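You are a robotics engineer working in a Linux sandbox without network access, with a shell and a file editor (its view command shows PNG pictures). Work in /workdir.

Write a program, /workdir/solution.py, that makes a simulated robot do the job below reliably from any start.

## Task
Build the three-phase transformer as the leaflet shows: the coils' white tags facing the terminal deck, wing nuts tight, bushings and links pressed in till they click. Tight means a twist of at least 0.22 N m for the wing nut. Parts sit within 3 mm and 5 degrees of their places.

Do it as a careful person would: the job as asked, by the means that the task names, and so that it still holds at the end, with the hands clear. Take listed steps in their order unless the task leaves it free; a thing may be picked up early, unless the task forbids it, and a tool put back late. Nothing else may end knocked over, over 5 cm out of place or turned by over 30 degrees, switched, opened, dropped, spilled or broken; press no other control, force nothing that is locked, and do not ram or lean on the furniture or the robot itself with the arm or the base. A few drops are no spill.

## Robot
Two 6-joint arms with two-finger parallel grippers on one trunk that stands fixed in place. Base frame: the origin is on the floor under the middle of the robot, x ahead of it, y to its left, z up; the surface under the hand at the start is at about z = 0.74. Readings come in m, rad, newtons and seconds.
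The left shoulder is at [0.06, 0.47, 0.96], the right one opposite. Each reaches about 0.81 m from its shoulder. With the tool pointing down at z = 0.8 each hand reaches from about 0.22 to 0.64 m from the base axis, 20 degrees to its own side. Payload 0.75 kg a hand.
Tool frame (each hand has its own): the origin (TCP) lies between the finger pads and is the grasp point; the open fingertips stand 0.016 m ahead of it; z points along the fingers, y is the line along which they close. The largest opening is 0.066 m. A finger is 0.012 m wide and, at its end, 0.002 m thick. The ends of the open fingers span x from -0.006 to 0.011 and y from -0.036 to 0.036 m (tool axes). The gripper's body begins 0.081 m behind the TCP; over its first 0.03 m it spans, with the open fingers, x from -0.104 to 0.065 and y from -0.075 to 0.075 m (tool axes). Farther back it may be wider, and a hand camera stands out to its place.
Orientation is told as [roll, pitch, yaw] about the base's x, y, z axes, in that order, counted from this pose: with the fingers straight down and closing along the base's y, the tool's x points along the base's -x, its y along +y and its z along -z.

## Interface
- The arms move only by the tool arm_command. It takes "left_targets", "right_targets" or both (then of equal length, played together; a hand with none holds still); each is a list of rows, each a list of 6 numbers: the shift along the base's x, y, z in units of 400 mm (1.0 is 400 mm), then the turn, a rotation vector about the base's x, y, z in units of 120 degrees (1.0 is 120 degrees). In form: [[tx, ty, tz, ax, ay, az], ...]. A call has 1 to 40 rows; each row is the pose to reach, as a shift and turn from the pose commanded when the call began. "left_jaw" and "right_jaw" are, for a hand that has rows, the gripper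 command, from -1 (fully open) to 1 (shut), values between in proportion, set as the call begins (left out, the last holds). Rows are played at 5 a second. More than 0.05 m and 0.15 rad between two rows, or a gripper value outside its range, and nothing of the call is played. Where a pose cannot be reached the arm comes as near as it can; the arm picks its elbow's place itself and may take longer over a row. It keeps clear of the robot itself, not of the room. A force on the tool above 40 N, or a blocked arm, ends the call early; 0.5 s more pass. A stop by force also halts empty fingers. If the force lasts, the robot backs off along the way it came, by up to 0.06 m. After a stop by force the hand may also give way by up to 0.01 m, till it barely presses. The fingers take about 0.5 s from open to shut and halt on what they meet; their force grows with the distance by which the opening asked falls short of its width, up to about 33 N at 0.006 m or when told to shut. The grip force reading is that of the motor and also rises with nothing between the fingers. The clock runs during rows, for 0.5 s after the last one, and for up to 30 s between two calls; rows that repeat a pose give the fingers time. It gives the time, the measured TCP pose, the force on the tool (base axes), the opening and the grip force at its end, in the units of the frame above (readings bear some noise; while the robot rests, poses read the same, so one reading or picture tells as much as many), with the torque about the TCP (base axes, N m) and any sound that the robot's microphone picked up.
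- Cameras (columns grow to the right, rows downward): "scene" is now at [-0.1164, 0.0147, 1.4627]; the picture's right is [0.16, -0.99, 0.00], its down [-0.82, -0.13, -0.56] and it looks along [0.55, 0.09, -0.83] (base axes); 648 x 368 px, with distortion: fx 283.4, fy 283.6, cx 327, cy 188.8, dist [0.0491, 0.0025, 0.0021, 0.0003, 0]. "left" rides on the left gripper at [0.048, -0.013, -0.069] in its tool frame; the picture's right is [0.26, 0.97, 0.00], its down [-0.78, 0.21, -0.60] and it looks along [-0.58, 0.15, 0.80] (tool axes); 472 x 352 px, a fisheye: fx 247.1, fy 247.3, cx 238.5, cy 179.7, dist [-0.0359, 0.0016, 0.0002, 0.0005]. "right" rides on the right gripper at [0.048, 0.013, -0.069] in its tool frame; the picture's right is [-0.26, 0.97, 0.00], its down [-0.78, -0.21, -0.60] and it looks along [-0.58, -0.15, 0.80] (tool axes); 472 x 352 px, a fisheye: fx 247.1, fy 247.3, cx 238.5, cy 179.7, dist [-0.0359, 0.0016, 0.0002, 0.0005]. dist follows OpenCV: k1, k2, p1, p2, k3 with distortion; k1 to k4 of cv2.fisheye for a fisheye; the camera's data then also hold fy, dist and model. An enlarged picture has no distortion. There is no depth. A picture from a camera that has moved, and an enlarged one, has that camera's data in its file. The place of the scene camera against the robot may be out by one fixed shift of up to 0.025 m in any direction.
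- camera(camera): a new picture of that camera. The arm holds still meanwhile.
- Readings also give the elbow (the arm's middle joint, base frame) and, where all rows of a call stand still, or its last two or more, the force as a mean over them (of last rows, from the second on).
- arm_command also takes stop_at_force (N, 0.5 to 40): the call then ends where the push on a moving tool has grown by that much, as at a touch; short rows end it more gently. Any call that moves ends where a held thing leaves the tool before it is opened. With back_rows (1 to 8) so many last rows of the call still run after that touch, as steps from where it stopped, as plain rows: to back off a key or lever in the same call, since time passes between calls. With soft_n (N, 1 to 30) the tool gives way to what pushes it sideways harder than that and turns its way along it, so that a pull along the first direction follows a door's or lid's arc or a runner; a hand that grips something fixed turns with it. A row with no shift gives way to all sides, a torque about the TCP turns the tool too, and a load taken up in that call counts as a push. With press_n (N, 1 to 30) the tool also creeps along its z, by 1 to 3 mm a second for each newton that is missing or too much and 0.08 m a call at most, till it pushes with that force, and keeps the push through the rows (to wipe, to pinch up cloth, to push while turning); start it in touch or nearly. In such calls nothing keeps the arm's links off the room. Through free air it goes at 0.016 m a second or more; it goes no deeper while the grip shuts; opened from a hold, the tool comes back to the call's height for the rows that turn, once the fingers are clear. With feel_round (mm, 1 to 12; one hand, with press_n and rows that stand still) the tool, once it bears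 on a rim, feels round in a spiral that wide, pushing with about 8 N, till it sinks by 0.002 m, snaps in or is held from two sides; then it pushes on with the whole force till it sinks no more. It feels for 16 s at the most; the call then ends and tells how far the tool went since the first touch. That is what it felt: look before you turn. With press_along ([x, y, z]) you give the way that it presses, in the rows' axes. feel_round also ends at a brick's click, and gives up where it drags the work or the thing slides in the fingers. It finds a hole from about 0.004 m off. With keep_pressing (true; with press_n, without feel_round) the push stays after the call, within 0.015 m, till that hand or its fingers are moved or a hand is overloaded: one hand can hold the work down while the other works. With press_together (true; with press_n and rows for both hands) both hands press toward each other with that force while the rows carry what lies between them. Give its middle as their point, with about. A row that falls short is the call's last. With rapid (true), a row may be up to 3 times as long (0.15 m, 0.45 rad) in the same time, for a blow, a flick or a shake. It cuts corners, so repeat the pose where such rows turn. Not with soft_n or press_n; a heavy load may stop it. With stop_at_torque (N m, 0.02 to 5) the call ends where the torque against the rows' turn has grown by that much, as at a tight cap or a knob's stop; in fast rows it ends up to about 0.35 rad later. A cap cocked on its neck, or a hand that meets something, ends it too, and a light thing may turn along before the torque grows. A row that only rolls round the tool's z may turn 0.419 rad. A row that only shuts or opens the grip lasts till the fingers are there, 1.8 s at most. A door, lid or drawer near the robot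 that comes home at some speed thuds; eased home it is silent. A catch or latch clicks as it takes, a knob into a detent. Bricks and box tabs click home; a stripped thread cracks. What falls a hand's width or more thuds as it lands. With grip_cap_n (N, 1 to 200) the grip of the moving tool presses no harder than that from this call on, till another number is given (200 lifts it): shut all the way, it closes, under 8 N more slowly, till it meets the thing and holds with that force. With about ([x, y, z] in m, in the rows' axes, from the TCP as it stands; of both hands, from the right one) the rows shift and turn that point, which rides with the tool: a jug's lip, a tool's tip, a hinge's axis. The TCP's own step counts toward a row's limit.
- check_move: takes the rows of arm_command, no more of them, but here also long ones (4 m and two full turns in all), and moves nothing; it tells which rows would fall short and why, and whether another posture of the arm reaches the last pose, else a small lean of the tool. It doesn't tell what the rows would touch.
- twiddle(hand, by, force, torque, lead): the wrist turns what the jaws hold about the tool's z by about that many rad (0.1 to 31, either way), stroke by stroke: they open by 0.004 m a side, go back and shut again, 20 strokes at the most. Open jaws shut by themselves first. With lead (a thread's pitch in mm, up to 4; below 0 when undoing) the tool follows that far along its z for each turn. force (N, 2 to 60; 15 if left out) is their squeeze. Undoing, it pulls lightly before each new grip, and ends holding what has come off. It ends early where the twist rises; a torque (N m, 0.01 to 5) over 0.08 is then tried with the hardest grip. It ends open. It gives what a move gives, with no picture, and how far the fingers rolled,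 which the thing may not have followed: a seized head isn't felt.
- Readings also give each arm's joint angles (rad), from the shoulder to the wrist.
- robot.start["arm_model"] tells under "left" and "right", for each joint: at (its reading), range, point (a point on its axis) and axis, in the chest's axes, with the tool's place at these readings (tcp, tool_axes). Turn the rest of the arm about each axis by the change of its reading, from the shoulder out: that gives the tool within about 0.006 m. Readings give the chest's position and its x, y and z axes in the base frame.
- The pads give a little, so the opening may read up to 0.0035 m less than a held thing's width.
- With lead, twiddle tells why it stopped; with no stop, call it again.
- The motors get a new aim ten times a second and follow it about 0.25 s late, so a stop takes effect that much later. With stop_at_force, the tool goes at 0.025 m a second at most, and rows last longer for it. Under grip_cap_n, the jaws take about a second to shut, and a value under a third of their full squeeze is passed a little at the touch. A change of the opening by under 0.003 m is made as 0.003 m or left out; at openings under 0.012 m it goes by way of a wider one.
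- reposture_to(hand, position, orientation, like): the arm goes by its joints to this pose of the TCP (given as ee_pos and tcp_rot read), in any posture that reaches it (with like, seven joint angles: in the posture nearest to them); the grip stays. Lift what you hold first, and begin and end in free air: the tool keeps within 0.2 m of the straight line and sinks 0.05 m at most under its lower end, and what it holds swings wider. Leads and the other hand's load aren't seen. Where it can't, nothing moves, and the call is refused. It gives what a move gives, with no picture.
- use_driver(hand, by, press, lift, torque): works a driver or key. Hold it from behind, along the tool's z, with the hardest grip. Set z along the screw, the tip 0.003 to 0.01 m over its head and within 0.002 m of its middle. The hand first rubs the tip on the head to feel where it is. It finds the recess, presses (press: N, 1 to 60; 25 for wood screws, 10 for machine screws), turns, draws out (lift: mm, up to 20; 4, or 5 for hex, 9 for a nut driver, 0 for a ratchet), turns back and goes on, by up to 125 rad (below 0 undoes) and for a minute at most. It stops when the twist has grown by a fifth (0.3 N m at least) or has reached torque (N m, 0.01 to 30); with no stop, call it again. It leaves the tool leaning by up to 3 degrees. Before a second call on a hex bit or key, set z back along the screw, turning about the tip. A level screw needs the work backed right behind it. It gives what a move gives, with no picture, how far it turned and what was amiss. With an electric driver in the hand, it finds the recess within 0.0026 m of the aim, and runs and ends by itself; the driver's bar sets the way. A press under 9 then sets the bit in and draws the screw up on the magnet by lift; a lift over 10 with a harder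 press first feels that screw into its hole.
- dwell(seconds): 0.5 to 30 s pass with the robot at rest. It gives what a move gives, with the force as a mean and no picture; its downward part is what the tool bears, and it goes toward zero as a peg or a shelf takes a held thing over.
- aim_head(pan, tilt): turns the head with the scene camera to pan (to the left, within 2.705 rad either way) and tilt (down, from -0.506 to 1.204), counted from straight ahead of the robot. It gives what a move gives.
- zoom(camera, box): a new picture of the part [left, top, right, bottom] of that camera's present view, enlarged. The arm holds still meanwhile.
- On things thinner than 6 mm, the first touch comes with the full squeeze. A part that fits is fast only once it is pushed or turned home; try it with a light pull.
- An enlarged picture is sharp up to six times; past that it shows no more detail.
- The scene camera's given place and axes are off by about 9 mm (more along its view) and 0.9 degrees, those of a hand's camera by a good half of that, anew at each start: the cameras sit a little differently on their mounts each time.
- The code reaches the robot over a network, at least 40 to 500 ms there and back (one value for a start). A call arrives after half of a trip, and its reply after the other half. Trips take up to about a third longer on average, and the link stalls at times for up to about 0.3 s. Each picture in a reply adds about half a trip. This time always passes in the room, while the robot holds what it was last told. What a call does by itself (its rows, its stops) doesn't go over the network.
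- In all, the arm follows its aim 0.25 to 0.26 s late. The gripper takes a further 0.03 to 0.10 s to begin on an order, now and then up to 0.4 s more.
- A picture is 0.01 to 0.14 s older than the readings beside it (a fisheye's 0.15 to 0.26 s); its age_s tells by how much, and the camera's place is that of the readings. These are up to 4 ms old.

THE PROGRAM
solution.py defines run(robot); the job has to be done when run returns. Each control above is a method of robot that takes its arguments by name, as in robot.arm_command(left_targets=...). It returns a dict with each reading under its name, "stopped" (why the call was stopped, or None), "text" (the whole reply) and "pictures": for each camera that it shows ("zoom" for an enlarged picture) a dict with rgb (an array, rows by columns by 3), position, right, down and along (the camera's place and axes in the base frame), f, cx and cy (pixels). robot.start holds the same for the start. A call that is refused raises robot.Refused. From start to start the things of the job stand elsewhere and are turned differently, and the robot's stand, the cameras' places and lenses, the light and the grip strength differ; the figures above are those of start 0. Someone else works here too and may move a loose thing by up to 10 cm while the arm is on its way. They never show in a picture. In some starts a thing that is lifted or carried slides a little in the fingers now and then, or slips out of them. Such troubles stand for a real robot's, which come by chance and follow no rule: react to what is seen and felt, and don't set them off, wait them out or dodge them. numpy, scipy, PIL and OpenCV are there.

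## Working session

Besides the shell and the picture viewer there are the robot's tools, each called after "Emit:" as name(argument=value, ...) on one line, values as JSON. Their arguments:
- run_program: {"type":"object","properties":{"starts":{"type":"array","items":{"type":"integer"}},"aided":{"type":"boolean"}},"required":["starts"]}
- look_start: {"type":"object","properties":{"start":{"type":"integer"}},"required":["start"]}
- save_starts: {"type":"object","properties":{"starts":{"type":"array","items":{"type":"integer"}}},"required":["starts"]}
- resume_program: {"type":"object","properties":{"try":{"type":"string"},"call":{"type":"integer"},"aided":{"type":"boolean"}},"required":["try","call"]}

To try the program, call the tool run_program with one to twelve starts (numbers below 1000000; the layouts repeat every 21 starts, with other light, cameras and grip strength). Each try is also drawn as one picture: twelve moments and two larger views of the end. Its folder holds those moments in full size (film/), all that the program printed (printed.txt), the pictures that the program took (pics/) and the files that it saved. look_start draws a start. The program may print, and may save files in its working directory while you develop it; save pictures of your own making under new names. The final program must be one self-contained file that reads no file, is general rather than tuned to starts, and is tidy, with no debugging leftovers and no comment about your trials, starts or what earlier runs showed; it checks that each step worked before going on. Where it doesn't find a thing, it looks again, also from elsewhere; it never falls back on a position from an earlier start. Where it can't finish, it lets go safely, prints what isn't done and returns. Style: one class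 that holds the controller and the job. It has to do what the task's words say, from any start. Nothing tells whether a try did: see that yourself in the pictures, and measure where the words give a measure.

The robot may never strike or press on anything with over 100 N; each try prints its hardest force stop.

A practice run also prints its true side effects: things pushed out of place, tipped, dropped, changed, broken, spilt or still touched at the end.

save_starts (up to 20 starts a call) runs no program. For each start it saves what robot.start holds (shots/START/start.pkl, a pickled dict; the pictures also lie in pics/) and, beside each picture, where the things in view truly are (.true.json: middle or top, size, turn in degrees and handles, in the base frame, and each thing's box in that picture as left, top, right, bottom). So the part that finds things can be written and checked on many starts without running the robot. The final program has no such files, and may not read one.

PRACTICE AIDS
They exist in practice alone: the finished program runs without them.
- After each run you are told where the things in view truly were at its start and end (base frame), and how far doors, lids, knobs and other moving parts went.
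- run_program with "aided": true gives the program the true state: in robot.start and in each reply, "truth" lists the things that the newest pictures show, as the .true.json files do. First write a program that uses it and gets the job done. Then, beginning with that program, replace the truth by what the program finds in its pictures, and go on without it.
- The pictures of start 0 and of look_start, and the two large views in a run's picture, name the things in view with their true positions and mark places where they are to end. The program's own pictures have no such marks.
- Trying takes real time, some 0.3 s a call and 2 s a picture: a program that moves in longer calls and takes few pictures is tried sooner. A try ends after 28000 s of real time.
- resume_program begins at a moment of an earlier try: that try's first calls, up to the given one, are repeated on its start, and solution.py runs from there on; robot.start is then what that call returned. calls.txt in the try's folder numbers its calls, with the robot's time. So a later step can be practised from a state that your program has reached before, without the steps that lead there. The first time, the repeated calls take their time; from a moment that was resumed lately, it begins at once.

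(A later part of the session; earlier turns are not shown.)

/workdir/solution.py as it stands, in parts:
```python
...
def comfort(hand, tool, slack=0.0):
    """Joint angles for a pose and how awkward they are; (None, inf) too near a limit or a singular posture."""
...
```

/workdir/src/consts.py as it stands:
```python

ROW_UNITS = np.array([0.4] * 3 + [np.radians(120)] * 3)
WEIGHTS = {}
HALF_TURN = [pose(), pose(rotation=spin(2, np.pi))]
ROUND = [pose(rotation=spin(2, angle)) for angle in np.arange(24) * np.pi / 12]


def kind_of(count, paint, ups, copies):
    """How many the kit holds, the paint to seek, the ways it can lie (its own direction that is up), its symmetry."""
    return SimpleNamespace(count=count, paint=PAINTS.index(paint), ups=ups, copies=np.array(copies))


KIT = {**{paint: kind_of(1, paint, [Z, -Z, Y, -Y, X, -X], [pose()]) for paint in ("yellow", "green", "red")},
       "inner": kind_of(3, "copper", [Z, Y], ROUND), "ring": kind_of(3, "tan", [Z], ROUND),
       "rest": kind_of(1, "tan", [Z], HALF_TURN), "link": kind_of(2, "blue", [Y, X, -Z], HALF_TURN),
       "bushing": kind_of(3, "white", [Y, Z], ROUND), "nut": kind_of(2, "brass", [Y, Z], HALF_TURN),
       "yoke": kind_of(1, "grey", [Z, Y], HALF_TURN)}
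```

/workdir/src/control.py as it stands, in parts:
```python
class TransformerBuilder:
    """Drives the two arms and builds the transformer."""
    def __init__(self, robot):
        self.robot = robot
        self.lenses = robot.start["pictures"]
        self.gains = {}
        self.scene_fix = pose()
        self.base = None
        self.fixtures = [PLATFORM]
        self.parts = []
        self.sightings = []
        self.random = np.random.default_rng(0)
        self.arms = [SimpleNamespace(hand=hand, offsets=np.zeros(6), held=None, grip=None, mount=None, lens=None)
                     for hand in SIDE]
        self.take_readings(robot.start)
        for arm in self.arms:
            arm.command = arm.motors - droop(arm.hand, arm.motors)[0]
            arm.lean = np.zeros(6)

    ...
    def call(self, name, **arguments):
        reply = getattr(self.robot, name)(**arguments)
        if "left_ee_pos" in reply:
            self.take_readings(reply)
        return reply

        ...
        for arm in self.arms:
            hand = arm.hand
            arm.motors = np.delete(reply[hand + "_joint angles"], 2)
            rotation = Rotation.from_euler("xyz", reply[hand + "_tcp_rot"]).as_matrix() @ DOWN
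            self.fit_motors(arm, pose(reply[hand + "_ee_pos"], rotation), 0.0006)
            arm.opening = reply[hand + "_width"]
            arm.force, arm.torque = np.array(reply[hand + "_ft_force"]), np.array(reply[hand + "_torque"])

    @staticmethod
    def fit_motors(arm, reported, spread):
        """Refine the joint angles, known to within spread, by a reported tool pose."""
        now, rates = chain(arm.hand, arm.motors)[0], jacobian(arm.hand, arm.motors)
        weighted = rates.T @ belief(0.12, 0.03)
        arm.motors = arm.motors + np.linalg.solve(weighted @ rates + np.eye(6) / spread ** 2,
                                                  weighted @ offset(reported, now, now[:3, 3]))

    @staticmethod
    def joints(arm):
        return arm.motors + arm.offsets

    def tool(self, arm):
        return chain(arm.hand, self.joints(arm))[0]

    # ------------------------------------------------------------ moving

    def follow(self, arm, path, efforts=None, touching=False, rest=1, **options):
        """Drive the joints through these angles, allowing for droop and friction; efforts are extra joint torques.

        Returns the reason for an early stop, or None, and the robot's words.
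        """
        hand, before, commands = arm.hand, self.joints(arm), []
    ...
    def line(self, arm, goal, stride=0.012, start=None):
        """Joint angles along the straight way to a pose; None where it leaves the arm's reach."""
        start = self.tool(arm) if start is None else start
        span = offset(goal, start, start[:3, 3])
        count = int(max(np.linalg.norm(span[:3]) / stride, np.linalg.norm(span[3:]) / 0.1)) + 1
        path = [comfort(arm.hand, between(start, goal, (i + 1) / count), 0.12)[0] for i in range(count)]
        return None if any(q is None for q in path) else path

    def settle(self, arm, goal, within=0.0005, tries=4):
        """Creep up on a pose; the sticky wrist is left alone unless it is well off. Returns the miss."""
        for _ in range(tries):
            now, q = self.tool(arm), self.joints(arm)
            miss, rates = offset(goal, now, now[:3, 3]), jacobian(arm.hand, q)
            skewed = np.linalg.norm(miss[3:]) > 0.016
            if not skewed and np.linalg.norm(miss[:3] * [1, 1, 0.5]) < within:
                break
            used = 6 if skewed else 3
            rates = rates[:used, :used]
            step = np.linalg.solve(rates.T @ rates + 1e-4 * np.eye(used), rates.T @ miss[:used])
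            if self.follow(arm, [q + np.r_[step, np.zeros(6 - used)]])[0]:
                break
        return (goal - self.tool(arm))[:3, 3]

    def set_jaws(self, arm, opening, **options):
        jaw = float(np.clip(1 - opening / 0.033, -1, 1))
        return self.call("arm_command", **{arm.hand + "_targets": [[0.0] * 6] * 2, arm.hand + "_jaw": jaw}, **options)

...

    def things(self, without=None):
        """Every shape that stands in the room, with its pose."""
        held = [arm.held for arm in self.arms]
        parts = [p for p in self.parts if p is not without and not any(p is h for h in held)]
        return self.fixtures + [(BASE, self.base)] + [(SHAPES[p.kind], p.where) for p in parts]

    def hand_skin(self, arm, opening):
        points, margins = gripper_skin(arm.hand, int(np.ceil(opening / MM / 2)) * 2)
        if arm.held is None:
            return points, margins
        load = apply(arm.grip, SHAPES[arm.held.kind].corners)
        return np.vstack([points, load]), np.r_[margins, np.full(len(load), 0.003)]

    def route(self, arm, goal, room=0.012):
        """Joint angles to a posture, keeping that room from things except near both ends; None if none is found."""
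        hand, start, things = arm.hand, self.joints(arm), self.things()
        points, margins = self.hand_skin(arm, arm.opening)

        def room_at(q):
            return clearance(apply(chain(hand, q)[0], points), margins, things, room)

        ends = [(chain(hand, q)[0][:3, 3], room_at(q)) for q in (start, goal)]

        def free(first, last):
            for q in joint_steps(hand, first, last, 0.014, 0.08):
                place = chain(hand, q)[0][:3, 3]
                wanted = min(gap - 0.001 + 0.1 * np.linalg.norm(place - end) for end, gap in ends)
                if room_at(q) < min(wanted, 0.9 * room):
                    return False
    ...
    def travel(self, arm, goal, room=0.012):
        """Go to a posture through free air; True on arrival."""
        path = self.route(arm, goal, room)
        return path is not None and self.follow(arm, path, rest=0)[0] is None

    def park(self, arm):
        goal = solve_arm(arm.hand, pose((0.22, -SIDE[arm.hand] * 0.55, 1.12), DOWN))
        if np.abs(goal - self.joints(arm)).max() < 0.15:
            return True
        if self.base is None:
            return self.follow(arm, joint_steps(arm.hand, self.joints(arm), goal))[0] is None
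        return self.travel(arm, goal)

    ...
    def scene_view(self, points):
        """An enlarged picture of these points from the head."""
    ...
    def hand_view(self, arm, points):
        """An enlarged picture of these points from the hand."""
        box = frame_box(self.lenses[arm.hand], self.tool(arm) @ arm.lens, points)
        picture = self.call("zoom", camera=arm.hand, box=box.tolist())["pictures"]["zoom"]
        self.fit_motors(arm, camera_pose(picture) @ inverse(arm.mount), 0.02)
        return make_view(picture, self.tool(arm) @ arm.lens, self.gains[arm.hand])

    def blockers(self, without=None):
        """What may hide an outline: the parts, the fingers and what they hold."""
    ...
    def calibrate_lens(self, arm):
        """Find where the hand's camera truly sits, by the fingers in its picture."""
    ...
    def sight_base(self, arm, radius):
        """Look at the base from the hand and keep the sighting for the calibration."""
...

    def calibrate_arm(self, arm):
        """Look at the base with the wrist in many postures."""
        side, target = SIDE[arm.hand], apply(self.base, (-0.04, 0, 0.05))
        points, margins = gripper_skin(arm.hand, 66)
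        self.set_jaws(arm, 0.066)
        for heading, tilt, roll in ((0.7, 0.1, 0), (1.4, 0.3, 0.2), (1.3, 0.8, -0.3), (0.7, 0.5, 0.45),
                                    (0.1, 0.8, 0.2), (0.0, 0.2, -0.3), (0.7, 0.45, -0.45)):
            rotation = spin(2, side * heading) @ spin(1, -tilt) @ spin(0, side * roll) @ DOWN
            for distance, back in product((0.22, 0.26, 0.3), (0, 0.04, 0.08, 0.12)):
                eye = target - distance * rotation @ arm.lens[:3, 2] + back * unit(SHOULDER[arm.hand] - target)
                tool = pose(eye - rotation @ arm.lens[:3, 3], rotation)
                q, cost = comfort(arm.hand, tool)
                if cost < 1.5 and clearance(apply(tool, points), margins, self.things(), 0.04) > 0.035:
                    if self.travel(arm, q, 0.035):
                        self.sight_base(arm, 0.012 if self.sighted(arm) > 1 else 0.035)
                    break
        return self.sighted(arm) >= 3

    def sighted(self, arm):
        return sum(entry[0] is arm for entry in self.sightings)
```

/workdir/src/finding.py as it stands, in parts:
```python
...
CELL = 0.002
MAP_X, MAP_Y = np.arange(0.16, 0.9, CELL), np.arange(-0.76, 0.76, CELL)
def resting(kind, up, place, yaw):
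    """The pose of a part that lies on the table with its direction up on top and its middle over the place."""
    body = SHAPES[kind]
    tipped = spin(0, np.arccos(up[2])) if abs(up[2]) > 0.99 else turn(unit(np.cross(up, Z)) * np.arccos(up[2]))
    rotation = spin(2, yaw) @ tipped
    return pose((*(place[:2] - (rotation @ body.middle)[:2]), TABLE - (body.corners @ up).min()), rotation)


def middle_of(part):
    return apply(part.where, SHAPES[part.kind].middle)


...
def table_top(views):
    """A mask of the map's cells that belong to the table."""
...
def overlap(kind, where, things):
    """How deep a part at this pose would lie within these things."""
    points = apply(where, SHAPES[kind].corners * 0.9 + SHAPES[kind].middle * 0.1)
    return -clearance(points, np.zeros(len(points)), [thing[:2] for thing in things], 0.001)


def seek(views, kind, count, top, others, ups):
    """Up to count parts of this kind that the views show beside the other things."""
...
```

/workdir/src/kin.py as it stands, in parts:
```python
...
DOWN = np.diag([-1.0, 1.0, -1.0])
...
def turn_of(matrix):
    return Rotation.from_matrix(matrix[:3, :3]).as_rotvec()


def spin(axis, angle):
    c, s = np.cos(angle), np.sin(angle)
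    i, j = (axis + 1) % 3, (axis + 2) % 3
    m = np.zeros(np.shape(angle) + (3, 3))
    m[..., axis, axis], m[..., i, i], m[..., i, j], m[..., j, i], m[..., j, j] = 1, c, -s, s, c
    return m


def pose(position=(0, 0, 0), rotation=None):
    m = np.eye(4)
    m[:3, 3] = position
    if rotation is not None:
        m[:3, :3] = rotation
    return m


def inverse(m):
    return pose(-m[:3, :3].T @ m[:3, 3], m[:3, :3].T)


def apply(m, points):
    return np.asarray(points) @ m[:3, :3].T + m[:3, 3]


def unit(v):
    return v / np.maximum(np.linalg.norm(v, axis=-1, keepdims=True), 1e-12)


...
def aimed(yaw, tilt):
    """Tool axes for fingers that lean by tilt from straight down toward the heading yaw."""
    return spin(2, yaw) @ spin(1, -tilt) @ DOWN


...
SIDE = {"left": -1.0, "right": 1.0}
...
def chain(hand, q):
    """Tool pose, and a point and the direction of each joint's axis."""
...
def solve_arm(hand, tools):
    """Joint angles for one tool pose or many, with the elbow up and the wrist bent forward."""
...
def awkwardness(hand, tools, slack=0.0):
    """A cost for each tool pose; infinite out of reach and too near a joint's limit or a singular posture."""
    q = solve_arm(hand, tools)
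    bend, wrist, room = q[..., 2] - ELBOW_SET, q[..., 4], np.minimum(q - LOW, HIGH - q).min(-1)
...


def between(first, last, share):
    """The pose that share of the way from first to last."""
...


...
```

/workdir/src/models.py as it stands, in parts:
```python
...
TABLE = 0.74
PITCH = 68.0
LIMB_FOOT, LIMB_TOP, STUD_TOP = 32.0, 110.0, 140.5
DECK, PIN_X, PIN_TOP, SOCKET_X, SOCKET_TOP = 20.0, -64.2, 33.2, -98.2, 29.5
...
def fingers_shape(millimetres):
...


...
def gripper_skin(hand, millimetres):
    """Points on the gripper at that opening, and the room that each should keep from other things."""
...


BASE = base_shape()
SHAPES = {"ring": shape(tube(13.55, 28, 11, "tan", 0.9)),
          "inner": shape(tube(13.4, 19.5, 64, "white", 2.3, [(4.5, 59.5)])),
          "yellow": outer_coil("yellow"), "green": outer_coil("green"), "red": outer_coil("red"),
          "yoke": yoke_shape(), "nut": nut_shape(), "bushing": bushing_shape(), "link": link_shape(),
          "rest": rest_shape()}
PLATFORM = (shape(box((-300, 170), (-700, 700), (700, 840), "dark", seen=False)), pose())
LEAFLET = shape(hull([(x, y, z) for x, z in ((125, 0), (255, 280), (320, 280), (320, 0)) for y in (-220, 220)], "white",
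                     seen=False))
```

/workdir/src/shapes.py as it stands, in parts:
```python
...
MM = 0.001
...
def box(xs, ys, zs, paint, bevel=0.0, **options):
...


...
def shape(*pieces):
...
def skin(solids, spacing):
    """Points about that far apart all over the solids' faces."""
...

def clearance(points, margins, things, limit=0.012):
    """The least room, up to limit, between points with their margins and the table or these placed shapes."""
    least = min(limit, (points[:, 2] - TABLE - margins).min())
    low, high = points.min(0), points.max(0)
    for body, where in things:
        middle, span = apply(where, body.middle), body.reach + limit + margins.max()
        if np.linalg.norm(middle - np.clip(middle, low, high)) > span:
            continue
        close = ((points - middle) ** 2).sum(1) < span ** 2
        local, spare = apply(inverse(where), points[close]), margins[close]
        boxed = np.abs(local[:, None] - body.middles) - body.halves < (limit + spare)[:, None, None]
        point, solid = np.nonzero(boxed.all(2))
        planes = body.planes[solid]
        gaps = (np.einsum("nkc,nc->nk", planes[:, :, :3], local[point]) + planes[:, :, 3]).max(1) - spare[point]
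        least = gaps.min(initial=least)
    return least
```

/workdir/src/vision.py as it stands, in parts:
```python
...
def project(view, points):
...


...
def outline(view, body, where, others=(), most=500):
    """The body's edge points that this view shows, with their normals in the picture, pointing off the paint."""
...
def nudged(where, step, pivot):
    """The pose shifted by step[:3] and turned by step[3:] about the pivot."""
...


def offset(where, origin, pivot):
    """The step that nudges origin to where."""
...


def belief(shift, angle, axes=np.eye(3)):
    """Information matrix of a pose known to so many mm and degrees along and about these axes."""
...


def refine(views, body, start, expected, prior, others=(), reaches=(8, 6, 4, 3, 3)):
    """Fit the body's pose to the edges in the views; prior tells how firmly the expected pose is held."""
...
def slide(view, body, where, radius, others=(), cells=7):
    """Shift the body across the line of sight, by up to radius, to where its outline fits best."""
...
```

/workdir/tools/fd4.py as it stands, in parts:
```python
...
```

```bash
cd /workdir
python - <<'E'
p='/workdir/src/shapes.py'; t=open(p).read()
t=t.replace('''def clearance(points, margins, things, limit=0.012):
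    """The least room, up to limit, between points with their margins and the table or these placed shapes."""
    least = min(limit, (points[:, 2] - TABLE - margins).min())
    low, high = points.min(0), points.max(0)
    for body, where in things:''','''def clearance(points, margins, things, limit=0.012):
    """The least room, up to limit, between points with their margins and these placed shapes."""
    least, low, high = limit, points.min(0), points.max(0)
    for body, where, *_ in things:''')
open(p,'w').write(t)
p='/workdir/src/finding.py'; t=open(p).read()
t=t.replace("[thing[:2] for thing in things], 0.001)","things, 0.001)")
open(p,'w').write(t)
E
cat > src/grips.py <<'E'
# ---------------------------------------------------------------- grips and seats

WIDEST = 0.066


def pinches(width, point, depth, yaws=(0,), cost=0.0):
    """Tool poses in a part's frame that close on it across the yaw, with the pads that deep over the point (mm)."""
    pad = pose(np.array([-2.5, 0, -depth]) * MM)
    return [(pose(np.array(point) * MM, aimed(yaw, tilt)) @ pad, width * MM, cost)
            for yaw in yaws for tilt in np.radians(np.arange(-175, 180, 10))]


@cache
def grips_of(kind):
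    """The ways to hold a part that keep the rest of the gripper off it."""
    quarter, all_round = (np.pi / 2,), np.arange(24) * np.pi / 12
    found = {"ring": lambda: pinches(56, (0, 0, 9), 11),
             "inner": lambda: pinches(39, (0, 0, 50), 9) + pinches(39, (0, 0, 32), 9, cost=0.3),
             "yoke": lambda: pinches(24, (0, 0, 13), 9),
             "nut": lambda: pinches(36, (0, 0, 15), 12, quarter),
             "bushing": lambda: pinches(25.6, (0, 0, 27), 11),
             "link": lambda: pinches(36, (0, 0, 16), 13, quarter)}.get(
        kind, lambda: pinches(58, (0, 0, 44), 10, all_round))()
    usable = []
    for tool, width, cost in found:
        points, margins = gripper_skin("right", int(min(width / MM + 8, 66)))
        if clearance(apply(tool, points), margins, [(SHAPES[kind], pose())]) > 0:
            usable.append((tool, width, cost))
    tools, widths, costs = map(np.array, zip(*usable))
    return SimpleNamespace(tools=tools, widths=widths, costs=costs)


@cache
def skin_of(kind):
    return skin(SHAPES[kind].solids, 0.008)


def seat(kind, x, y, z, entry, yaw=0.0):
    """A part's place on the base, and the height of what it has to be threaded over (mm)."""
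    return SimpleNamespace(kind=kind, where=pose(np.array([x, y, z]) * MM, spin(2, yaw)), rise=(entry - z) * MM)


def seats_in_order():
    limbs = [(0, LIMB_TOP), (PITCH, STUD_TOP), (-PITCH, STUD_TOP)]
    return ([seat("ring", 0, y, LIMB_FOOT, top) for y, top in limbs]
            + [seat("inner", 0, y, LIMB_FOOT + 11, top) for y, top in limbs]
            + [seat(kind, 0, y, LIMB_FOOT + 11, top, np.pi) for kind, (y, top) in zip(("green", "yellow", "red"), limbs)]
            + [seat("yoke", 0, 0, LIMB_TOP, STUD_TOP, np.pi / 2)]
            + [seat("nut", 0, y, LIMB_TOP + 21, STUD_TOP) for y in (PITCH, -PITCH)]
            + [seat("bushing", PIN_X, y, DECK, PIN_TOP) for y in (0, PITCH, -PITCH)]
            + [seat("link", SOCKET_X, y, SOCKET_TOP, SOCKET_TOP + 8.3, np.pi / 2) for y in (34, -34)])
E
python - <<'E'
p='/workdir/src/control.py'; t=open(p).read()
t=t.replace("path = [comfort(arm.hand, between(start, goal, (i + 1) / count), 0.12)[0] for i in range(count)]\n        return None if any(q is None for q in path) else path",
"tools = np.array([between(start, goal, (i + 1) / count) for i in range(count)])\n        return list(solve_arm(arm.hand, tools)) if np.isfinite(awkwardness(arm.hand, tools, 0.12)).all() else None")
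a=t.index('    def settle'); b=t.index('    def set_jaws')
t=t[:a]+'''    def glide(self, arm, goal, stride=0.012, **options):
        """Move straight to a pose; True if nothing stopped the arm."""
        path = self.line(arm, goal, stride)
        return path is not None and self.follow(arm, path, **options)[0] is None

'''+t[b:]
a=t.index('    def hand_skin'); b=t.index('    def route')
t=t[:a]+'''    @staticmethod
    def room(arm, q, opening, things, limit, load=None):
        """How clear the gripper, the forearm and a load's points stay of these things, and of the table."""
        points, margins = gripper_skin(arm.hand, int(np.ceil(opening / MM / 2)) * 2)
        if load is not None:
            points, margins = np.vstack([points, load]), np.r_[margins, np.full(len(load), 0.002)]
        tool, joints, _ = chain(arm.hand, q)
        points = apply(tool, points)
        above = (points[:, 2] - TABLE - margins).min()
        if above < -0.01:
            return above, above
        forearm = clearance(np.linspace(joints[2], joints[3], 12), np.full(12, 0.035), things, limit)
        return clearance(points, margins, things, forearm), above

'''+t[b:]
t=t.replace('''        points, margins = self.hand_skin(arm, arm.opening)

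        def room_at(q):
            return clearance(apply(chain(hand, q)[0], points), margins, things, room)
''','''        load = apply(arm.grip, skin_of(arm.held.kind)) if arm.held else None

        def room_at(q):
            return min(self.room(arm, q, arm.opening, things, room, load))
''')
a=t.index('    def calibrate_arm'); b=t.index('    def sighted')
t=t[:a]+'''    def outlooks(self, arm, count):
        """Postures, as unlike as may be, from which the hand's camera sees the base."""
        side, things, found = SIDE[arm.hand], self.things(), []
        for _ in range(1500):
            heading, tilt, roll, distance = self.random.uniform((-0.5, -0.1, -0.5, 0.18), (1.7, 1.1, 0.5, 0.3))
            rotation = spin(2, side * heading) @ spin(1, -tilt) @ spin(0, roll) @ DOWN
            sight = rotation @ arm.lens[:3, :3] @ unit(np.r_[self.random.uniform((-0.35, -0.4), (0.35, 0.0)), 1])
            tool = pose(apply(self.base, (-0.04, 0, 0.05)) - distance * sight - rotation @ arm.lens[:3, 3], rotation)
            q = solve_arm(arm.hand, tool)
            if awkwardness(arm.hand, tool) < 1.0 and min(self.room(arm, q, WIDEST, things, 0.04)) > 0.035:
                found.append(q)
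        found = np.array(found)
        chosen = [found[np.argmin(np.linalg.norm(found - found.mean(0), axis=1))]]
        while len(chosen) < count:
            chosen.append(found[np.argmax(np.linalg.norm(found[:, None] - np.array(chosen), axis=2).min(1))])
        return chosen[:1] + sorted(chosen[1:], key=lambda q: q[3])

    def calibrate_arm(self, arm):
        """Look at the base with the wrist in many postures."""
        self.set_jaws(arm, WIDEST)
        for q in self.outlooks(arm, 8):
            if self.travel(arm, q, 0.035):
                self.sight_base(arm, 0.012 if self.sighted(arm) > 1 else 0.035)
        return self.sighted(arm) >= 4

'''+t[b:]
t=t.replace('''    def things(self, without=None):''','''    def things(self, without=None):''')
t=t.replace('''        self.parts = []
''','''        self.parts = []
        self.top = self.free = None
''')
open(p,'w').write(t)
E
cat > src/survey.py <<'E'
    # ------------------------------------------------------------ surveying the table

    def find_base(self):
        """Look for the base from the head, in several directions if need be."""
        for pan in (0.0, 0.25, -0.25):
            self.call("aim_head", pan=pan, tilt=0.9)
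            self.lenses = dict(self.lenses, scene=self.call("camera", camera="scene")["pictures"]["scene"])
            view = self.scene_view(np.array(list(product((0.36, 0.8), pan + np.array([-0.38, 0.38]), (TABLE, 0.85)))))
            eye, fits = view.where[:3, 3], []
            tries = [slide(view, BASE, pose((x, pan + y, TABLE)), 0.035)
                     for x, y in product(np.arange(0.44, 0.75, 0.06), np.arange(-0.27, 0.28, 0.06))]
            for where, _ in sorted(tries, key=lambda entry: -entry[1])[:5]:
                where = pose(eye + (where[:3, 3] - eye) * (TABLE - eye[2]) / (where[2, 3] - eye[2]))
                fits.append(refine([view], BASE, where, where, belief((30, 30, 1), (0.5, 0.5, 15)), (), (6, 5, 4, 3, 3)))
            best = max(fits, key=lambda fit: fit.support)
            if best.score > 0.55 and best.support > 150:
                self.base = pose((*best.where[:2, 3], TABLE), spin(2, turn_of(best.where)[2]))
                return True
        return False

    def calibrate(self):
        """Learn where the base stands and how far the arms' and the cameras' readings are out."""
        if not (all(self.park(arm) for arm in self.arms) and self.find_base()):
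            return False
        self.fixtures = [PLATFORM, (LEAFLET, self.base), (CLUTTER, pose())]
        for arm in self.arms:
            if not any(self.calibrate_lens(arm) > 0.6 for _ in range(3)):
                return False
        for arm in self.arms:
            if not (any(self.calibrate_arm(arm) for _ in range(3)) and self.park(arm)):
                return False
        self.fixtures = [PLATFORM, (LEAFLET, self.base)]
        view, where = self.scene_view(apply(self.base, BASE.corners * 1.4)), self.base
        for radius in (0.05, 0.012):
            where = slide(view, BASE, where, radius)[0]
        found = refine([view], BASE, where, where, belief(20, 0.9), (), (10, 8, 6, 4, 3, 3))
        self.scene_fix = self.base @ inverse(found.where)
        return found.score > 0.5

    def loose(self, kind=None):
        held = [arm.held for arm in self.arms]
        return [p for p in self.parts if p.seat is None and kind in (None, p.kind) and not any(p is h for h in held)]

    def missing(self, kind):
        return KIT[kind].count - sum(part.kind == kind for part in self.parts)

    def gather(self, views):
        """Add the parts that these views show and that are not known yet."""
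        for usual in (True, False):
            for kind in KIT:
                if self.missing(kind):
                    ups = KIT[kind].ups[:1] if usual else KIT[kind].ups
                    others = self.blockers() + [(*fixture, 0.0) for fixture in self.fixtures]
                    self.parts += [SimpleNamespace(kind=kind, where=fit.where, seat=None)
                                   for fit in seek(views, kind, self.missing(kind), self.top, others, ups)]

    def survey(self):
        """Look over the whole table from the head and bring the list of loose parts up to date."""
        for arm in self.arms:
            self.park(arm)
        views = [self.scene_view(np.array(list(product(xs, (y - 0.22, y + 0.22), (TABLE, TABLE + 0.06)))))
                 for xs in ((0.18, 0.52), (0.46, 0.82)) for y in (-0.51, -0.17, 0.17, 0.51)]
        if self.top is None:
            self.top = table_top(views)
        for part in self.loose():
            body, others, middle = SHAPES[part.kind], self.blockers(part), middle_of(part)
            view = max(views, key=lambda v: (v.size / 2 - np.abs(project(v, middle)[0] - v.size / 2)).min())
            found = refine([view], body, part.where, part.where, belief(3, 3), others, (6, 4, 3, 3))
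            if found.score < 0.45 and found.count > 0.4 * len(outline(view, body, part.where).index):
                self.parts = [p for p in self.parts if p is not part]
        self.gather(views)
E
cat >> src/models.py <<'E'
CLUTTER = shape(box((150, 800), (-700, 700), (700, 810), "dark", seen=False))
E
cat > src/handling.py <<'E'
    # ------------------------------------------------------------ planning

    def station(self, part, where, rise):
        """What every grip of each arm costs with the part at this pose and raised by so much; reach alone, as yet."""
        tools = where @ KIT[part.kind].copies[:, None] @ grips_of(part.kind).tools
        costs = np.array([awkwardness(hand, tools) + awkwardness(hand, pose(rise * Z) @ tools) for hand in SIDE]) / 2
        costs[:, tools[..., 2, 2] > -0.3] = np.inf
        return SimpleNamespace(where=where, rise=rise, tools=tools, costs=costs, least=costs.min(1), checked=set())

    def crowding(self, arm, part, tool, width, rise):
        """The cost of how near the hand comes to things as it closes in, lets go or lifts there."""
        things, least = self.things(part), 0.007
        stops = [(tool @ pose(-back * Z), min(width + 0.008, WIDEST)) for back in (0, 0.02, STAND_OFF)]
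        stops += [(pose(height * Z) @ tool, width) for height in np.linspace(0, rise, int(rise / 0.025) + 2)[1:]]
        for stop, opening in stops:
            least, above = self.room(arm, solve_arm(arm.hand, stop), opening, things, least)
            if least < 0 or above < -0.0005 or np.isinf(awkwardness(arm.hand, stop, 0.05)):
                return np.inf
        return 2.5 * (1 - least / 0.007) ** 2

    def cheapest(self, part, ways):
        """The first leg of the cheapest of these chains of stations: its cost, arm, both tool poses, width and end."""
        grips = grips_of(part.kind)
        while True:
            legs = [[a.least + b.least + grips.costs for a, b in zip(way, way[1:])] for way in ways]
            totals = [sum(leg.min() + RELAY_COST for leg in way) for way in legs]
            ways = [way for way, total in zip(ways, totals) if total < np.inf]
            if not ways:
                return None
            legs = [leg for leg, total in zip(legs, totals) if total < np.inf]
            best = int(np.argmin([total for total in totals if total < np.inf]))
            chosen, settled = [], True
            for i, leg in enumerate(legs[best]):
                side, grip = np.unravel_index(np.argmin(leg), leg.shape)
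                for place in ways[best][i:i + 2]:
                    copy = np.argmin(place.costs[side, :, grip])
                    chosen.append((self.arms[side], place.tools[copy, grip], grips.widths[grip]))
                    if (side, copy, grip) not in place.checked:
                        place.checked.add((side, copy, grip))
                        place.costs[side, copy, grip] += self.crowding(chosen[-1][0], part, *chosen[-1][1:], place.rise)
                        place.least[side, grip], settled = place.costs[side, :, grip].min(), False
            if settled:
                return SimpleNamespace(cost=min(totals), part=part, arm=chosen[0][0], take=chosen[0][1],
                                       put=chosen[1][1], width=chosen[0][2], direct=len(ways[best]) == 2)

    def free_spots(self, part, count):
        """Places within easy reach, far from other things and from each other."""
        cells = np.array(list(product(np.arange(0.3, 0.53, 0.02), np.arange(-0.44, 0.45, 0.02))))
        inside = cv2.distanceTransform(self.top, cv2.DIST_L2, 3) * CELL
        edge = inside[np.searchsorted(MAP_X, cells[:, 0]), np.searchsorted(MAP_Y, cells[:, 1])]
        points = np.vstack([apply(where, skin(body.solids, 0.03) if body is BASE else body.corners)[:, :2]
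                            for body, where in self.things(part)[len(self.fixtures):]])
        space = np.minimum(np.linalg.norm(cells[:, None] - points, axis=2).min(1), np.minimum(edge, 0.1))
        space -= SHAPES[part.kind].reach
        spots = []
        while len(spots) < count and space.max() > 0.008:
            spots.append(cells[np.argmax(space - 0.03 * np.abs(cells - (0.4, 0)).sum(1) * (space > 0.008))])
            space[np.linalg.norm(cells - spots[-1], axis=1) < 0.1] = 0
        return spots

    def plan(self, part, place):
        """How to bring the part to its seat or, by way of the table, nearer to it; None if there is no way."""
        start, goal = self.station(part, part.where, LIFT), self.station(part, self.base @ place.where, place.rise + HOVER)
        direct = self.cheapest(part, [(start, goal)])
        if direct and direct.cost < 2 * RELAY_COST:
            return direct
        lies = [up for up in KIT[part.kind].ups if up @ part.where[2, :3] > 0.9 or up[2] > 0.9]
        relays = [self.station(part, resting(part.kind, up, spot, yaw), LIFT)
                  for spot in self.free_spots(part, 6) for up in lies
                  for yaw in np.arange(0, 2 * np.pi / (len(KIT[part.kind].copies) if up[2] > 0.9 else 1) - 0.01, np.pi / 6)]
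        return self.cheapest(part, [(start, goal)] + [(start, relay, goal) for relay in relays])

    # ------------------------------------------------------------ picking up

    def sight_part(self, arm, part, radius):
        """Fit a part on the table to a picture from the hand."""
        body, others = SHAPES[part.kind], self.blockers(part)
        view = self.hand_view(arm, middle_of(part) + (body.reach * 0.7 + radius) * CUBE)
        where = slide(view, body, part.where, radius, others)[0]
        return refine([view], body, where, part.where, belief((8, 8, 2), (2, 2, 15)), others, (16, 12, 8, 6, 4, 3))

    def sight_load(self, arm):
        """Find how the held part sits in the fingers; False if the picture doesn't show it there."""
        body = SHAPES[arm.held.kind]
        view = self.hand_view(arm, apply(self.tool(arm) @ arm.grip, body.middle + (body.corners - body.middle) * 1.3))
        tool, others = self.tool(arm), [(fingers_shape(round(arm.opening / MM)), self.tool(arm), 0.0007)]
        expected, prior = tool @ arm.grip, belief((4, 1, 4), (2, 10, 2), tool[:3, :3])
        starts = [expected, slide(view, body, expected, 0.008, others)[0]]
        found = max((refine([view], body, start, expected, prior, others, (20, 14, 10, 7, 5, 4, 3)) for start in starts),
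                    key=lambda fit: fit.score)
        if found.score > 0.4:
            arm.grip = inverse(tool) @ found.where
        return found.score > 0.4

    def pick(self, move):
        """Take a part as planned; True once it is lifted and seen in the fingers."""
        arm, part = move.arm, move.part
        grip, planned = inverse(move.take) @ part.where, part.where
        spare = self.room(arm, solve_arm(arm.hand, move.take), move.width + 0.008, self.things(part), 0.008)[0]
        self.set_jaws(arm, min(move.width + 0.008 + spare, WIDEST))
        if not self.travel(arm, solve_arm(arm.hand, move.take @ pose(-STAND_OFF * Z))):
            return False
        for radius, back in ((0.015, 0.02), (0.004, 0.0)):
            found = self.sight_part(arm, part, radius)
            if found.score < 0.4:
                return False
            part.where = found.where
            change = offset(part.where, planned, middle_of(part))
            if np.linalg.norm(change[:3]) > 0.012 or abs(change[5]) > 0.2:
                return False
            goal = nudged(move.take, change * [1, 1, 1, 0, 0, 1], apply(planned, SHAPES[part.kind].middle))
            if not self.glide(arm, goal @ pose(-back * Z), 0.008):
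                return False
        grip = inverse(self.tool(arm)) @ part.where
        grip[1, 3] -= apply(grip, SHAPES[part.kind].middle)[1]
        self.set_jaws(arm, 0.0)
        if not -0.0045 < arm.opening - move.width < 0.003:
            return False
        arm.held, arm.grip = part, grip
        return self.glide(arm, pose(LIFT * Z) @ self.tool(arm), 0.008) and self.sight_load(arm)

    # ------------------------------------------------------------ setting down

    def upright_goal(self, arm, where, tool):
        """The tool pose near the given one that brings the held part to this pose, or to one that looks the same."""
        kind, now = arm.held.kind, tool @ arm.grip
        twist = (inverse(where) @ now)[:2, :2]
        yaw, copies = np.arctan2(twist[1, 0] - twist[0, 1], np.trace(twist)), len(KIT[kind].copies)
        yaw = yaw if copies > 2 else np.round(yaw * copies / 2 / np.pi) * 2 * np.pi / copies
        return where @ pose(rotation=spin(2, yaw)) @ inverse(arm.grip)

    def sight_seat(self, arm, place):
        """The base's pose as the hand's camera sees it round this seat."""
        view = self.hand_view(arm, apply(self.base @ place.where, (0, 0, place.rise / 2)) + 0.06 * CUBE)
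        found = refine([view], BASE, self.base, self.base, belief(1.5, 0.5), self.blockers(BASE), (12, 9, 6, 4, 3, 3))
        return found.where if found.score > 0.4 and found.support > 25 else self.base

    def let_go(self, arm, width):
        """Open the fingers and draw back along them."""
        part, tool = arm.held, self.tool(arm)
        part.where = tool @ arm.grip
        spare = self.room(arm, self.joints(arm), width + 0.008, self.things(part), 0.008)[0]
        self.set_jaws(arm, min(width + 0.008 + max(spare, 0), WIDEST))
        arm.held = None
        return self.glide(arm, tool @ pose(-STAND_OFF * Z), 0.008)

    def set_down(self, move):
        """Put the held part on the table where the plan wants it."""
        arm, where = move.arm, move.put @ inverse(move.take) @ move.from_where
        goal = self.upright_goal(arm, where, move.put)
        return (self.travel(arm, solve_arm(arm.hand, pose(LIFT * Z) @ goal)) and self.glide(arm, pose(0.006 * Z) @ goal)
                and self.glide(arm, pose(-0.001 * Z) @ goal, 0.003, touching=True) and self.let_go(arm, move.width))
E
python - <<'E'
p='/workdir/src/consts.py'; t=open(p).read()
t=t.replace("WEIGHTS = {}\n","WEIGHTS = {}\nSTAND_OFF, LIFT, HOVER = 0.045, 0.035, 0.012\nRELAY_COST = 2.5\nCUBE = np.array(list(product((-1, 1), repeat=3)))\n")
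open(p,'w').write(t)
p='/workdir/src/handling.py'; t=open(p).read()
t=t.replace("put=chosen[1][1], width=chosen[0][2], direct=len(ways[best]) == 2)","put=chosen[1][1], width=chosen[0][2], end=ways[best][1].where,\n                                       direct=len(ways[best]) == 2)")
t=t.replace("arm, where = move.arm, move.put @ inverse(move.take) @ move.from_where\n        goal = self.upright_goal(arm, where, move.put)","arm = move.arm\n        goal = self.upright_goal(arm, move.end, move.put)")
t=t.replace("grip, planned = inverse(move.take) @ part.where, part.where","planned = part.where")
open(p,'w').write(t)
E
cat > tools/off.py <<'E'
"""offline planner harness: s=offline(k) gives a builder with the surveyed layout k"""
import os,sys,subprocess,pickle,time
src=''
for f in 'head kin shapes vision models consts grips finding control survey handling job'.split():
    if os.path.exists(f'/workdir/src/{f}.py'): src+=open(f'/workdir/src/{f}.py').read()+'\n\n'
open('/tmp/offsrc.py','w').write(src); exec(compile(src,'/tmp/offsrc.py','exec'))
from sm import mont
np.set_printoptions(suppress=True,linewidth=170,precision=3)
def offline(k):
    st=pickle.load(open(f'/workdir/shots/{k}/start.pkl','rb')); s=TransformerBuilder(SimpleNamespace(start=st))
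    s.base,P,s.top=pickle.load(open(f'/workdir/v/found{k}.pkl','rb')); s.fixtures=[PLATFORM,(LEAFLET,s.base)]
    s.parts=[SimpleNamespace(kind=p.kind,where=resting(p.kind,KIT[p.kind].ups[0],middle_of(p),np.arctan2(p.where[1,0],p.where[0,0])),seat=None) for p in P]
    return s
def desc(T): return f'h{np.degrees(np.arctan2(T[1,2],T[0,2])):.0f}t{np.degrees(np.arccos(-T[2,2])):.0f}'+('F' if T[2,0]>0 else '')
E
cat > tools/pl1.py <<'E'
from off import *
for k in map(int,sys.argv[1:]):
    s=offline(k); t0=time.time(); out=[]
    for place in seats_in_order():
        ms=[m for m in (s.plan(p,place) for p in s.loose(place.kind)) if m]
        if not ms:
            ok=s.cheapest(s.loose(place.kind)[0],[(s.station(s.loose(place.kind)[0],s.base@place.where,place.rise+HOVER),)*2]) if s.loose(place.kind) else None
            out.append(f'{place.kind[:3]}:NONE({"seat ok" if ok else "seat"})'); p=(s.loose(place.kind) or [None])[0]
        else:
            m=min(ms,key=lambda m:m.cost); p=m.part; out.append(f'{place.kind[:3]}:{m.arm.hand[0]}{m.cost-RELAY_COST:.1f}'+(f' {desc(m.put)}' if m.direct else ' via'))
        if p: p.where=s.base@place.where; p.seat=place
    print(k,' | '.join(out),f't{time.time()-t0:.0f}',flush=True)
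E
cd tools; (timeout 550 python pl1.py 5 7 0 1 2 > /tmp/a.txt 2>&1 &  timeout 550 python pl1.py 9 3 4 6 8 > /tmp/b.txt 2>&1; wait); cat /tmp/a.txt /tmp/b.txt | cut -c1-420
```

```text
5 rin:l4.7 via | rin:l0.3 h-75t45 | rin:l2.8 via | inn:r0.1 h15t35 | inn:l0.1 h-45t35 | inn:l2.6 via | gre:l2.7 via | yel:l3.0 via | red:r0.7 h45t15 | yok:r1.0 h90t35F | nut:r3.0 via | nut:r0.3 h90t65F | bus:r0.2 h15t35F | bus:r0.9 h15t55F | bus:r1.2 h-15t65 | lin:r0.4 h-0t45F | lin:r0.5 h-0t65 t6
7 rin:r1.7 h0t45 | rin:l1.0 h-60t45 | rin:l2.7 via | inn:l2.6 via | inn:l0.2 h-30t45 | inn:l2.5 via | gre:l2.8 via | yel:l0.3 h-30t45 | red:l2.7 via | yok:NONE(seat ok) | nut:NONE(seat) | nut:r0.2 h90t65F | bus:r0.2 h0t55 | bus:r0.5 h15t55 | bus:r0.3 h-15t65 | lin:r0.3 h-0t45F | lin:r0.4 h-0t65 t3
0 rin:r2.0 h0t45 | rin:l0.9 h-60t45 | rin:l2.7 via | inn:l2.6 via | inn:l0.2 h-30t45 | inn:l2.5 via | gre:l2.8 via | yel:l2.8 via | red:NONE(seat ok) | yok:r0.6 h90t55 | nut:NONE(seat) | nut:r0.5 h90t55 | bus:r0.2 h0t45 | bus:r0.5 h15t45F | bus:NONE(seat ok) | lin:r0.4 h-0t45F | lin:r0.8 h-0t45F t4
1 rin:l3.2 via | rin:l5.1 via | rin:NONE(seat ok) | inn:r0.0 h45t15 | inn:r0.0 h45t25 | inn:NONE(seat ok) | gre:l2.6 via | yel:l3.1 via | red:r0.1 h90t25 | yok:r0.1 h90t25F | nut:r2.8 via | nut:NONE(seat ok) | bus:r0.2 h-30t35F | bus:r0.4 h0t65 | bus:r0.4 h75t65 | lin:r2.7 via | lin:NONE(seat ok) t4
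2 rin:l0.6 h-75t15 | rin:l0.0 h-75t25 | rin:l4.3 via | inn:l0.0 h-60t25 | inn:l0.0 h-15t15 | inn:l0.2 h0t45 | gre:l0.6 h-60t15 | yel:l3.0 via | red:l0.6 h-75t35 | yok:NONE(seat ok) | nut:r2.7 via | nut:r3.2 via | bus:l0.1 h15t45F | bus:r2.7 via | bus:r2.8 via | lin:r2.9 via | lin:r2.8 via t5
9 rin:NONE(seat) | rin:l0.2 h-75t35 | rin:NONE(seat ok) | inn:l0.2 h-15t45 | inn:l0.0 h-45t25 | inn:r0.1 h45t35 | gre:l1.8 h-75t35 | yel:l0.0 h-45t25 | red:NONE(seat ok) | yok:NONE(seat ok) | nut:l0.6 h-90t65F | nut:r0.8 h90t65F | bus:r0.7 h15t65 | bus:l2.6 via | bus:NONE(seat ok) | lin:l0.3 h-0t45F | lin:r0.4 h-0t55 t6
3 rin:r2.4 h0t45 | rin:NONE(seat) | rin:l2.8 via | inn:r0.1 h15t35 | inn:l4.2 via | inn:NONE(seat ok) | gre:l3.4 via | yel:NONE(seat) | red:l2.6 via | yok:NONE(seat) | nut:NONE(seat) | nut:r3.2 via | bus:r0.2 h0t55 | bus:r0.4 h15t55 | bus:r0.4 h-15t55 | lin:r0.3 h-0t45F | lin:r0.7 h-0t45F t4
4 rin:NONE(seat) | rin:NONE(seat) | rin:l4.3 via | inn:NONE(seat) | inn:l0.6 h-45t55 | inn:r0.3 h45t45 | gre:NONE(seat) | yel:l3.5 via | red:r2.8 via | yok:NONE(seat) | nut:NONE(seat) | nut:NONE(seat) | bus:r0.6 h15t45F | bus:r3.0 via | bus:r0.5 h-0t55F | lin:NONE(seat) | lin:r3.9 via t3
6 rin:l1.8 h0t45 | rin:l0.2 h-75t35 | rin:l3.3 via | inn:l0.1 h-15t45 | inn:l0.0 h-45t25 | inn:l2.0 h-15t55F | gre:NONE(seat ok) | yel:l0.0 h-45t25 | red:r2.6 via | yok:NONE(seat ok) | nut:l0.2 h-90t55F | nut:NONE(seat ok) | bus:r0.6 h15t55 | bus:l2.7 via | bus:r2.7 via | lin:r2.8 via | lin:r2.9 via t4
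8 rin:NONE(seat) | rin:l0.5 h-75t45 | rin:l5.9 via | inn:l0.3 h-15t55F | inn:l0.1 h-45t35 | inn:l2.9 via | gre:NONE(seat) | yel:l0.8 h-75t35F | red:l2.8 via | yok:NONE(seat) | nut:r3.3 via | nut:r0.6 h90t65 | bus:r0.5 h15t55 | bus:l0.8 h-75t65 | bus:r2.7 via | lin:r2.9 via | lin:NONE(seat) t3
```

```bash
cd /workdir && python - <<'E'
p='/workdir/src/grips.py'; t=open(p).read()
t=t.replace('''def seat(kind, x, y, z, entry, yaw=0.0):
    """A part's place on the base, and the height of what it has to be threaded over (mm)."""
    return SimpleNamespace(kind=kind, where=pose(np.array([x, y, z]) * MM, spin(2, yaw)), rise=(entry - z) * MM)
''','''def seat(kind, x, y, z, entry, yaw=None, slides=(0,)):
    """A part's place on the base, the height of what it is threaded over, and how far it may be left to slide (mm)."""
    return SimpleNamespace(kind=kind, where=pose(np.array([x, y, z]) * MM, spin(2, yaw or 0.0)), rise=(entry - z) * MM,
                           copies=np.array(ROUND) if yaw is None else KIT[kind].copies, slides=np.array(slides) * MM)
''')
t=t.replace('seat("ring", 0, y, LIMB_FOOT, top)','seat("ring", 0, y, LIMB_FOOT, top, None, (0, 15, 30, 45, 60))')
t=t.replace('seat("inner", 0, y, LIMB_FOOT + 11, top)','seat("inner", 0, y, LIMB_FOOT + 11, top, None, (0, 15, 30, 45))')
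t=t.replace('''[seat(kind, 0, y, LIMB_FOOT + 11, top, np.pi) for kind, (y, top) in zip(("green", "yellow", "red"), limbs)]''','''[seat(kind, 0, y, LIMB_FOOT + 11, top, np.pi, (0, 12, 25, 40))
               for kind, (y, top) in zip(("green", "yellow", "red"), limbs)]''')
t=t.replace("pinches(39, (0, 0, 50), 9)","pinches(39, (0, 0, 54), 10)").replace("pinches(58, (0, 0, 44), 10, all_round)","pinches(58, (0, 0, 47), 11, all_round)")
open(p,'w').write(t)
p='/workdir/src/handling.py'; t=open(p).read()
t=t.replace('''    def station(self, part, where, rise):''','''    def station(self, part, where, rise=LIFT, copies=None, extra=0.0):''')
t=t.replace('''        tools = where @ KIT[part.kind].copies[:, None] @ grips_of(part.kind).tools''','''        tools = where @ (KIT[part.kind].copies if copies is None else copies)[:, None] @ grips_of(part.kind).tools''')
t=t.replace('''        costs[:, tools[..., 2, 2] > -0.3] = np.inf
''','''        costs = np.where(tools[..., 2, 2] < -0.2, costs + extra, np.inf)
''')
a=t.index("        start, goal = self.station"); b=t.index("        if direct and")
t=t[:a]+'''        start = self.station(part, part.where)
        goals = [self.station(part, pose(gap * Z) @ self.base @ place.where, place.rise + HOVER - gap, place.copies,
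                              60 * gap) for gap in place.slides]
        direct = self.cheapest(part, [(start, goal) for goal in goals])
'''+t[b:]
t=t.replace("resting(part.kind, up, spot, yaw), LIFT)","resting(part.kind, up, spot, yaw))")
t=t.replace("[(start, goal)] + [(start, relay, goal) for relay in relays])","[(start, goal) for goal in goals] + list(product([start], relays, goals)))")
open(p,'w').write(t)
E
cat > tools/pl1.py <<'E'
from off import *
for k in map(int,sys.argv[1:]):
    s=offline(k); t0=time.time(); out=[]
    for place in seats_in_order():
        ms=[m for m in (s.plan(p,place) for p in s.loose(place.kind)) if m]
        p=(s.loose(place.kind) or [None])[0]
        if p is None: continue
        gs=[s.station(p,pose(g*Z)@s.base@place.where,place.rise+HOVER-g,place.copies,60*g) for g in place.slides]
        ok=s.cheapest(p,[(g,g) for g in gs]); gap=ok and round((ok.end-s.base@place.where)[2,3]*1000)
        if not ms:
            st=s.station(p,p.where); pk=s.cheapest(p,[(st,st)])
            out.append(f'{place.kind[:3]}:NONE(seat {ok and ok.arm.hand[0]+desc(ok.put)}, pick {pk and pk.arm.hand[0]+desc(pk.take)} {middle_of(p)[:2]})')
        else:
            m=min(ms,key=lambda m:m.cost); p=m.part; out.append(f'{place.kind[:3]}{m.cost-RELAY_COST:.0f}'+('' if m.direct else 'v')+(f'd{gap}' if gap else ''))
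        if p: p.where=s.base@place.where; p.seat=place
    print(k,' '.join(out),f't{time.time()-t0:.0f}',flush=True)
E
cd tools; (timeout 550 python pl1.py 5 7 0 1 2 > /tmp/a.txt 2>&1 &  timeout 550 python pl1.py 9 3 4 6 8 > /tmp/b.txt 2>&1; wait); cat /tmp/a.txt /tmp/b.txt | cut -c1-520
```

```text
5 rin5vd15 rin0 rin3v inn0 inn0 inn3v gre2 yel3v red1 yok1 nut0 nut0 bus0 bus1 bus1 lin0 lin0 t8
7 rin2d15 rin1 rin3v inn2 inn0 inn3v gre3v yel0 red3v yok:NONE(seat rh90t55, pick None [ 0.693 -0.38 ]) nut0 nut0 bus0 bus1 bus0 lin0 lin0 t5
0 rin2d15 rin1 rin3v inn3 inn0 inn3v gre3v yel3v red:NONE(seat rh45t25, pick None [ 0.651 -0.001]) yok1 nut0 nut0 bus0 bus0 bus:NONE(seat rh30t25, pick None [ 0.637 -0.191]) lin0 lin1 t6
1 rin3v rin5vd15 rin:NONE(seat rh75t25, pick None [0.563 0.021]) inn0 inn0 inn:NONE(seat rh30t15, pick None [ 0.648 -0.002]) gre3v yel3v red0 yok0 nut1 nut:NONE(seat rh15t5, pick None [ 0.65  -0.341]) bus0 bus0 bus0 lin1 lin:NONE(seat rh-0t5F, pick None [ 0.489 -0.523]) t6
2 rin1 rin0 rin2d15 inn0 inn0 inn0 gre1 yel2 red0 yok:NONE(seat lh-90t45, pick None [ 0.626 -0.088]) nut3v nut3v bus0 bus3v bus3v lin3v lin3v t6
9 rin3d15 rin0 rin5 inn0 inn0 inn0 gre1 yel0 red2 yok:NONE(seat lh-90t65F, pick rh-1t25F [ 0.688 -0.334]) nut0 nut1 bus1 bus1 bus:NONE(seat rh45t25, pick None [ 0.68  -0.277]) lin0 lin0 t7
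3 rin2d15 rin7vd60 rin3v inn0 inn2d15 inn:NONE(seat rh15t35, pick None [0.667 0.061]) gre3v yel3d12 red3v yok:NONE(seat None, pick rh10t15 [ 0.618 -0.433]) nut1 nut3v bus0 bus0 bus0 lin0 lin1 t6
4 rin:NONE(seat rh15t65, pick lh-30t25 [0.602 0.242]) rin:NONE(seat lh-45t55, pick lh125t5F [0.346 0.118]) rin4vd15 inn2d15 inn1 inn3v gre5vd25 yel3v red3v yok:NONE(seat None, pick None [ 0.724 -0.215]) nut3v nut:NONE(seat rh30t45, pick None [ 0.646 -0.323]) bus1 bus3v bus1 lin:NONE(seat None, pick rh111t5F [ 0.49  -0.437]) lin4v t5
6 rin2d15 rin0 rin3v inn0 inn0 inn1 gre:NONE(seat lh-75t35F, pick None [0.777 0.336]) yel0 red3v yok:NONE(seat lh-90t55F, pick None [ 0.646 -0.124]) nut0 nut:NONE(seat rh45t35, pick None [ 0.672 -0.25 ]) bus1 bus3v bus1 lin3v lin3v t5
8 rin5d45 rin1 rin6v inn0 inn0 inn2 gre4vd12 yel1 red3 yok:NONE(seat None, pick None [ 0.753 -0.301]) nut1 nut1 bus1 bus1 bus3v lin3v t6
```

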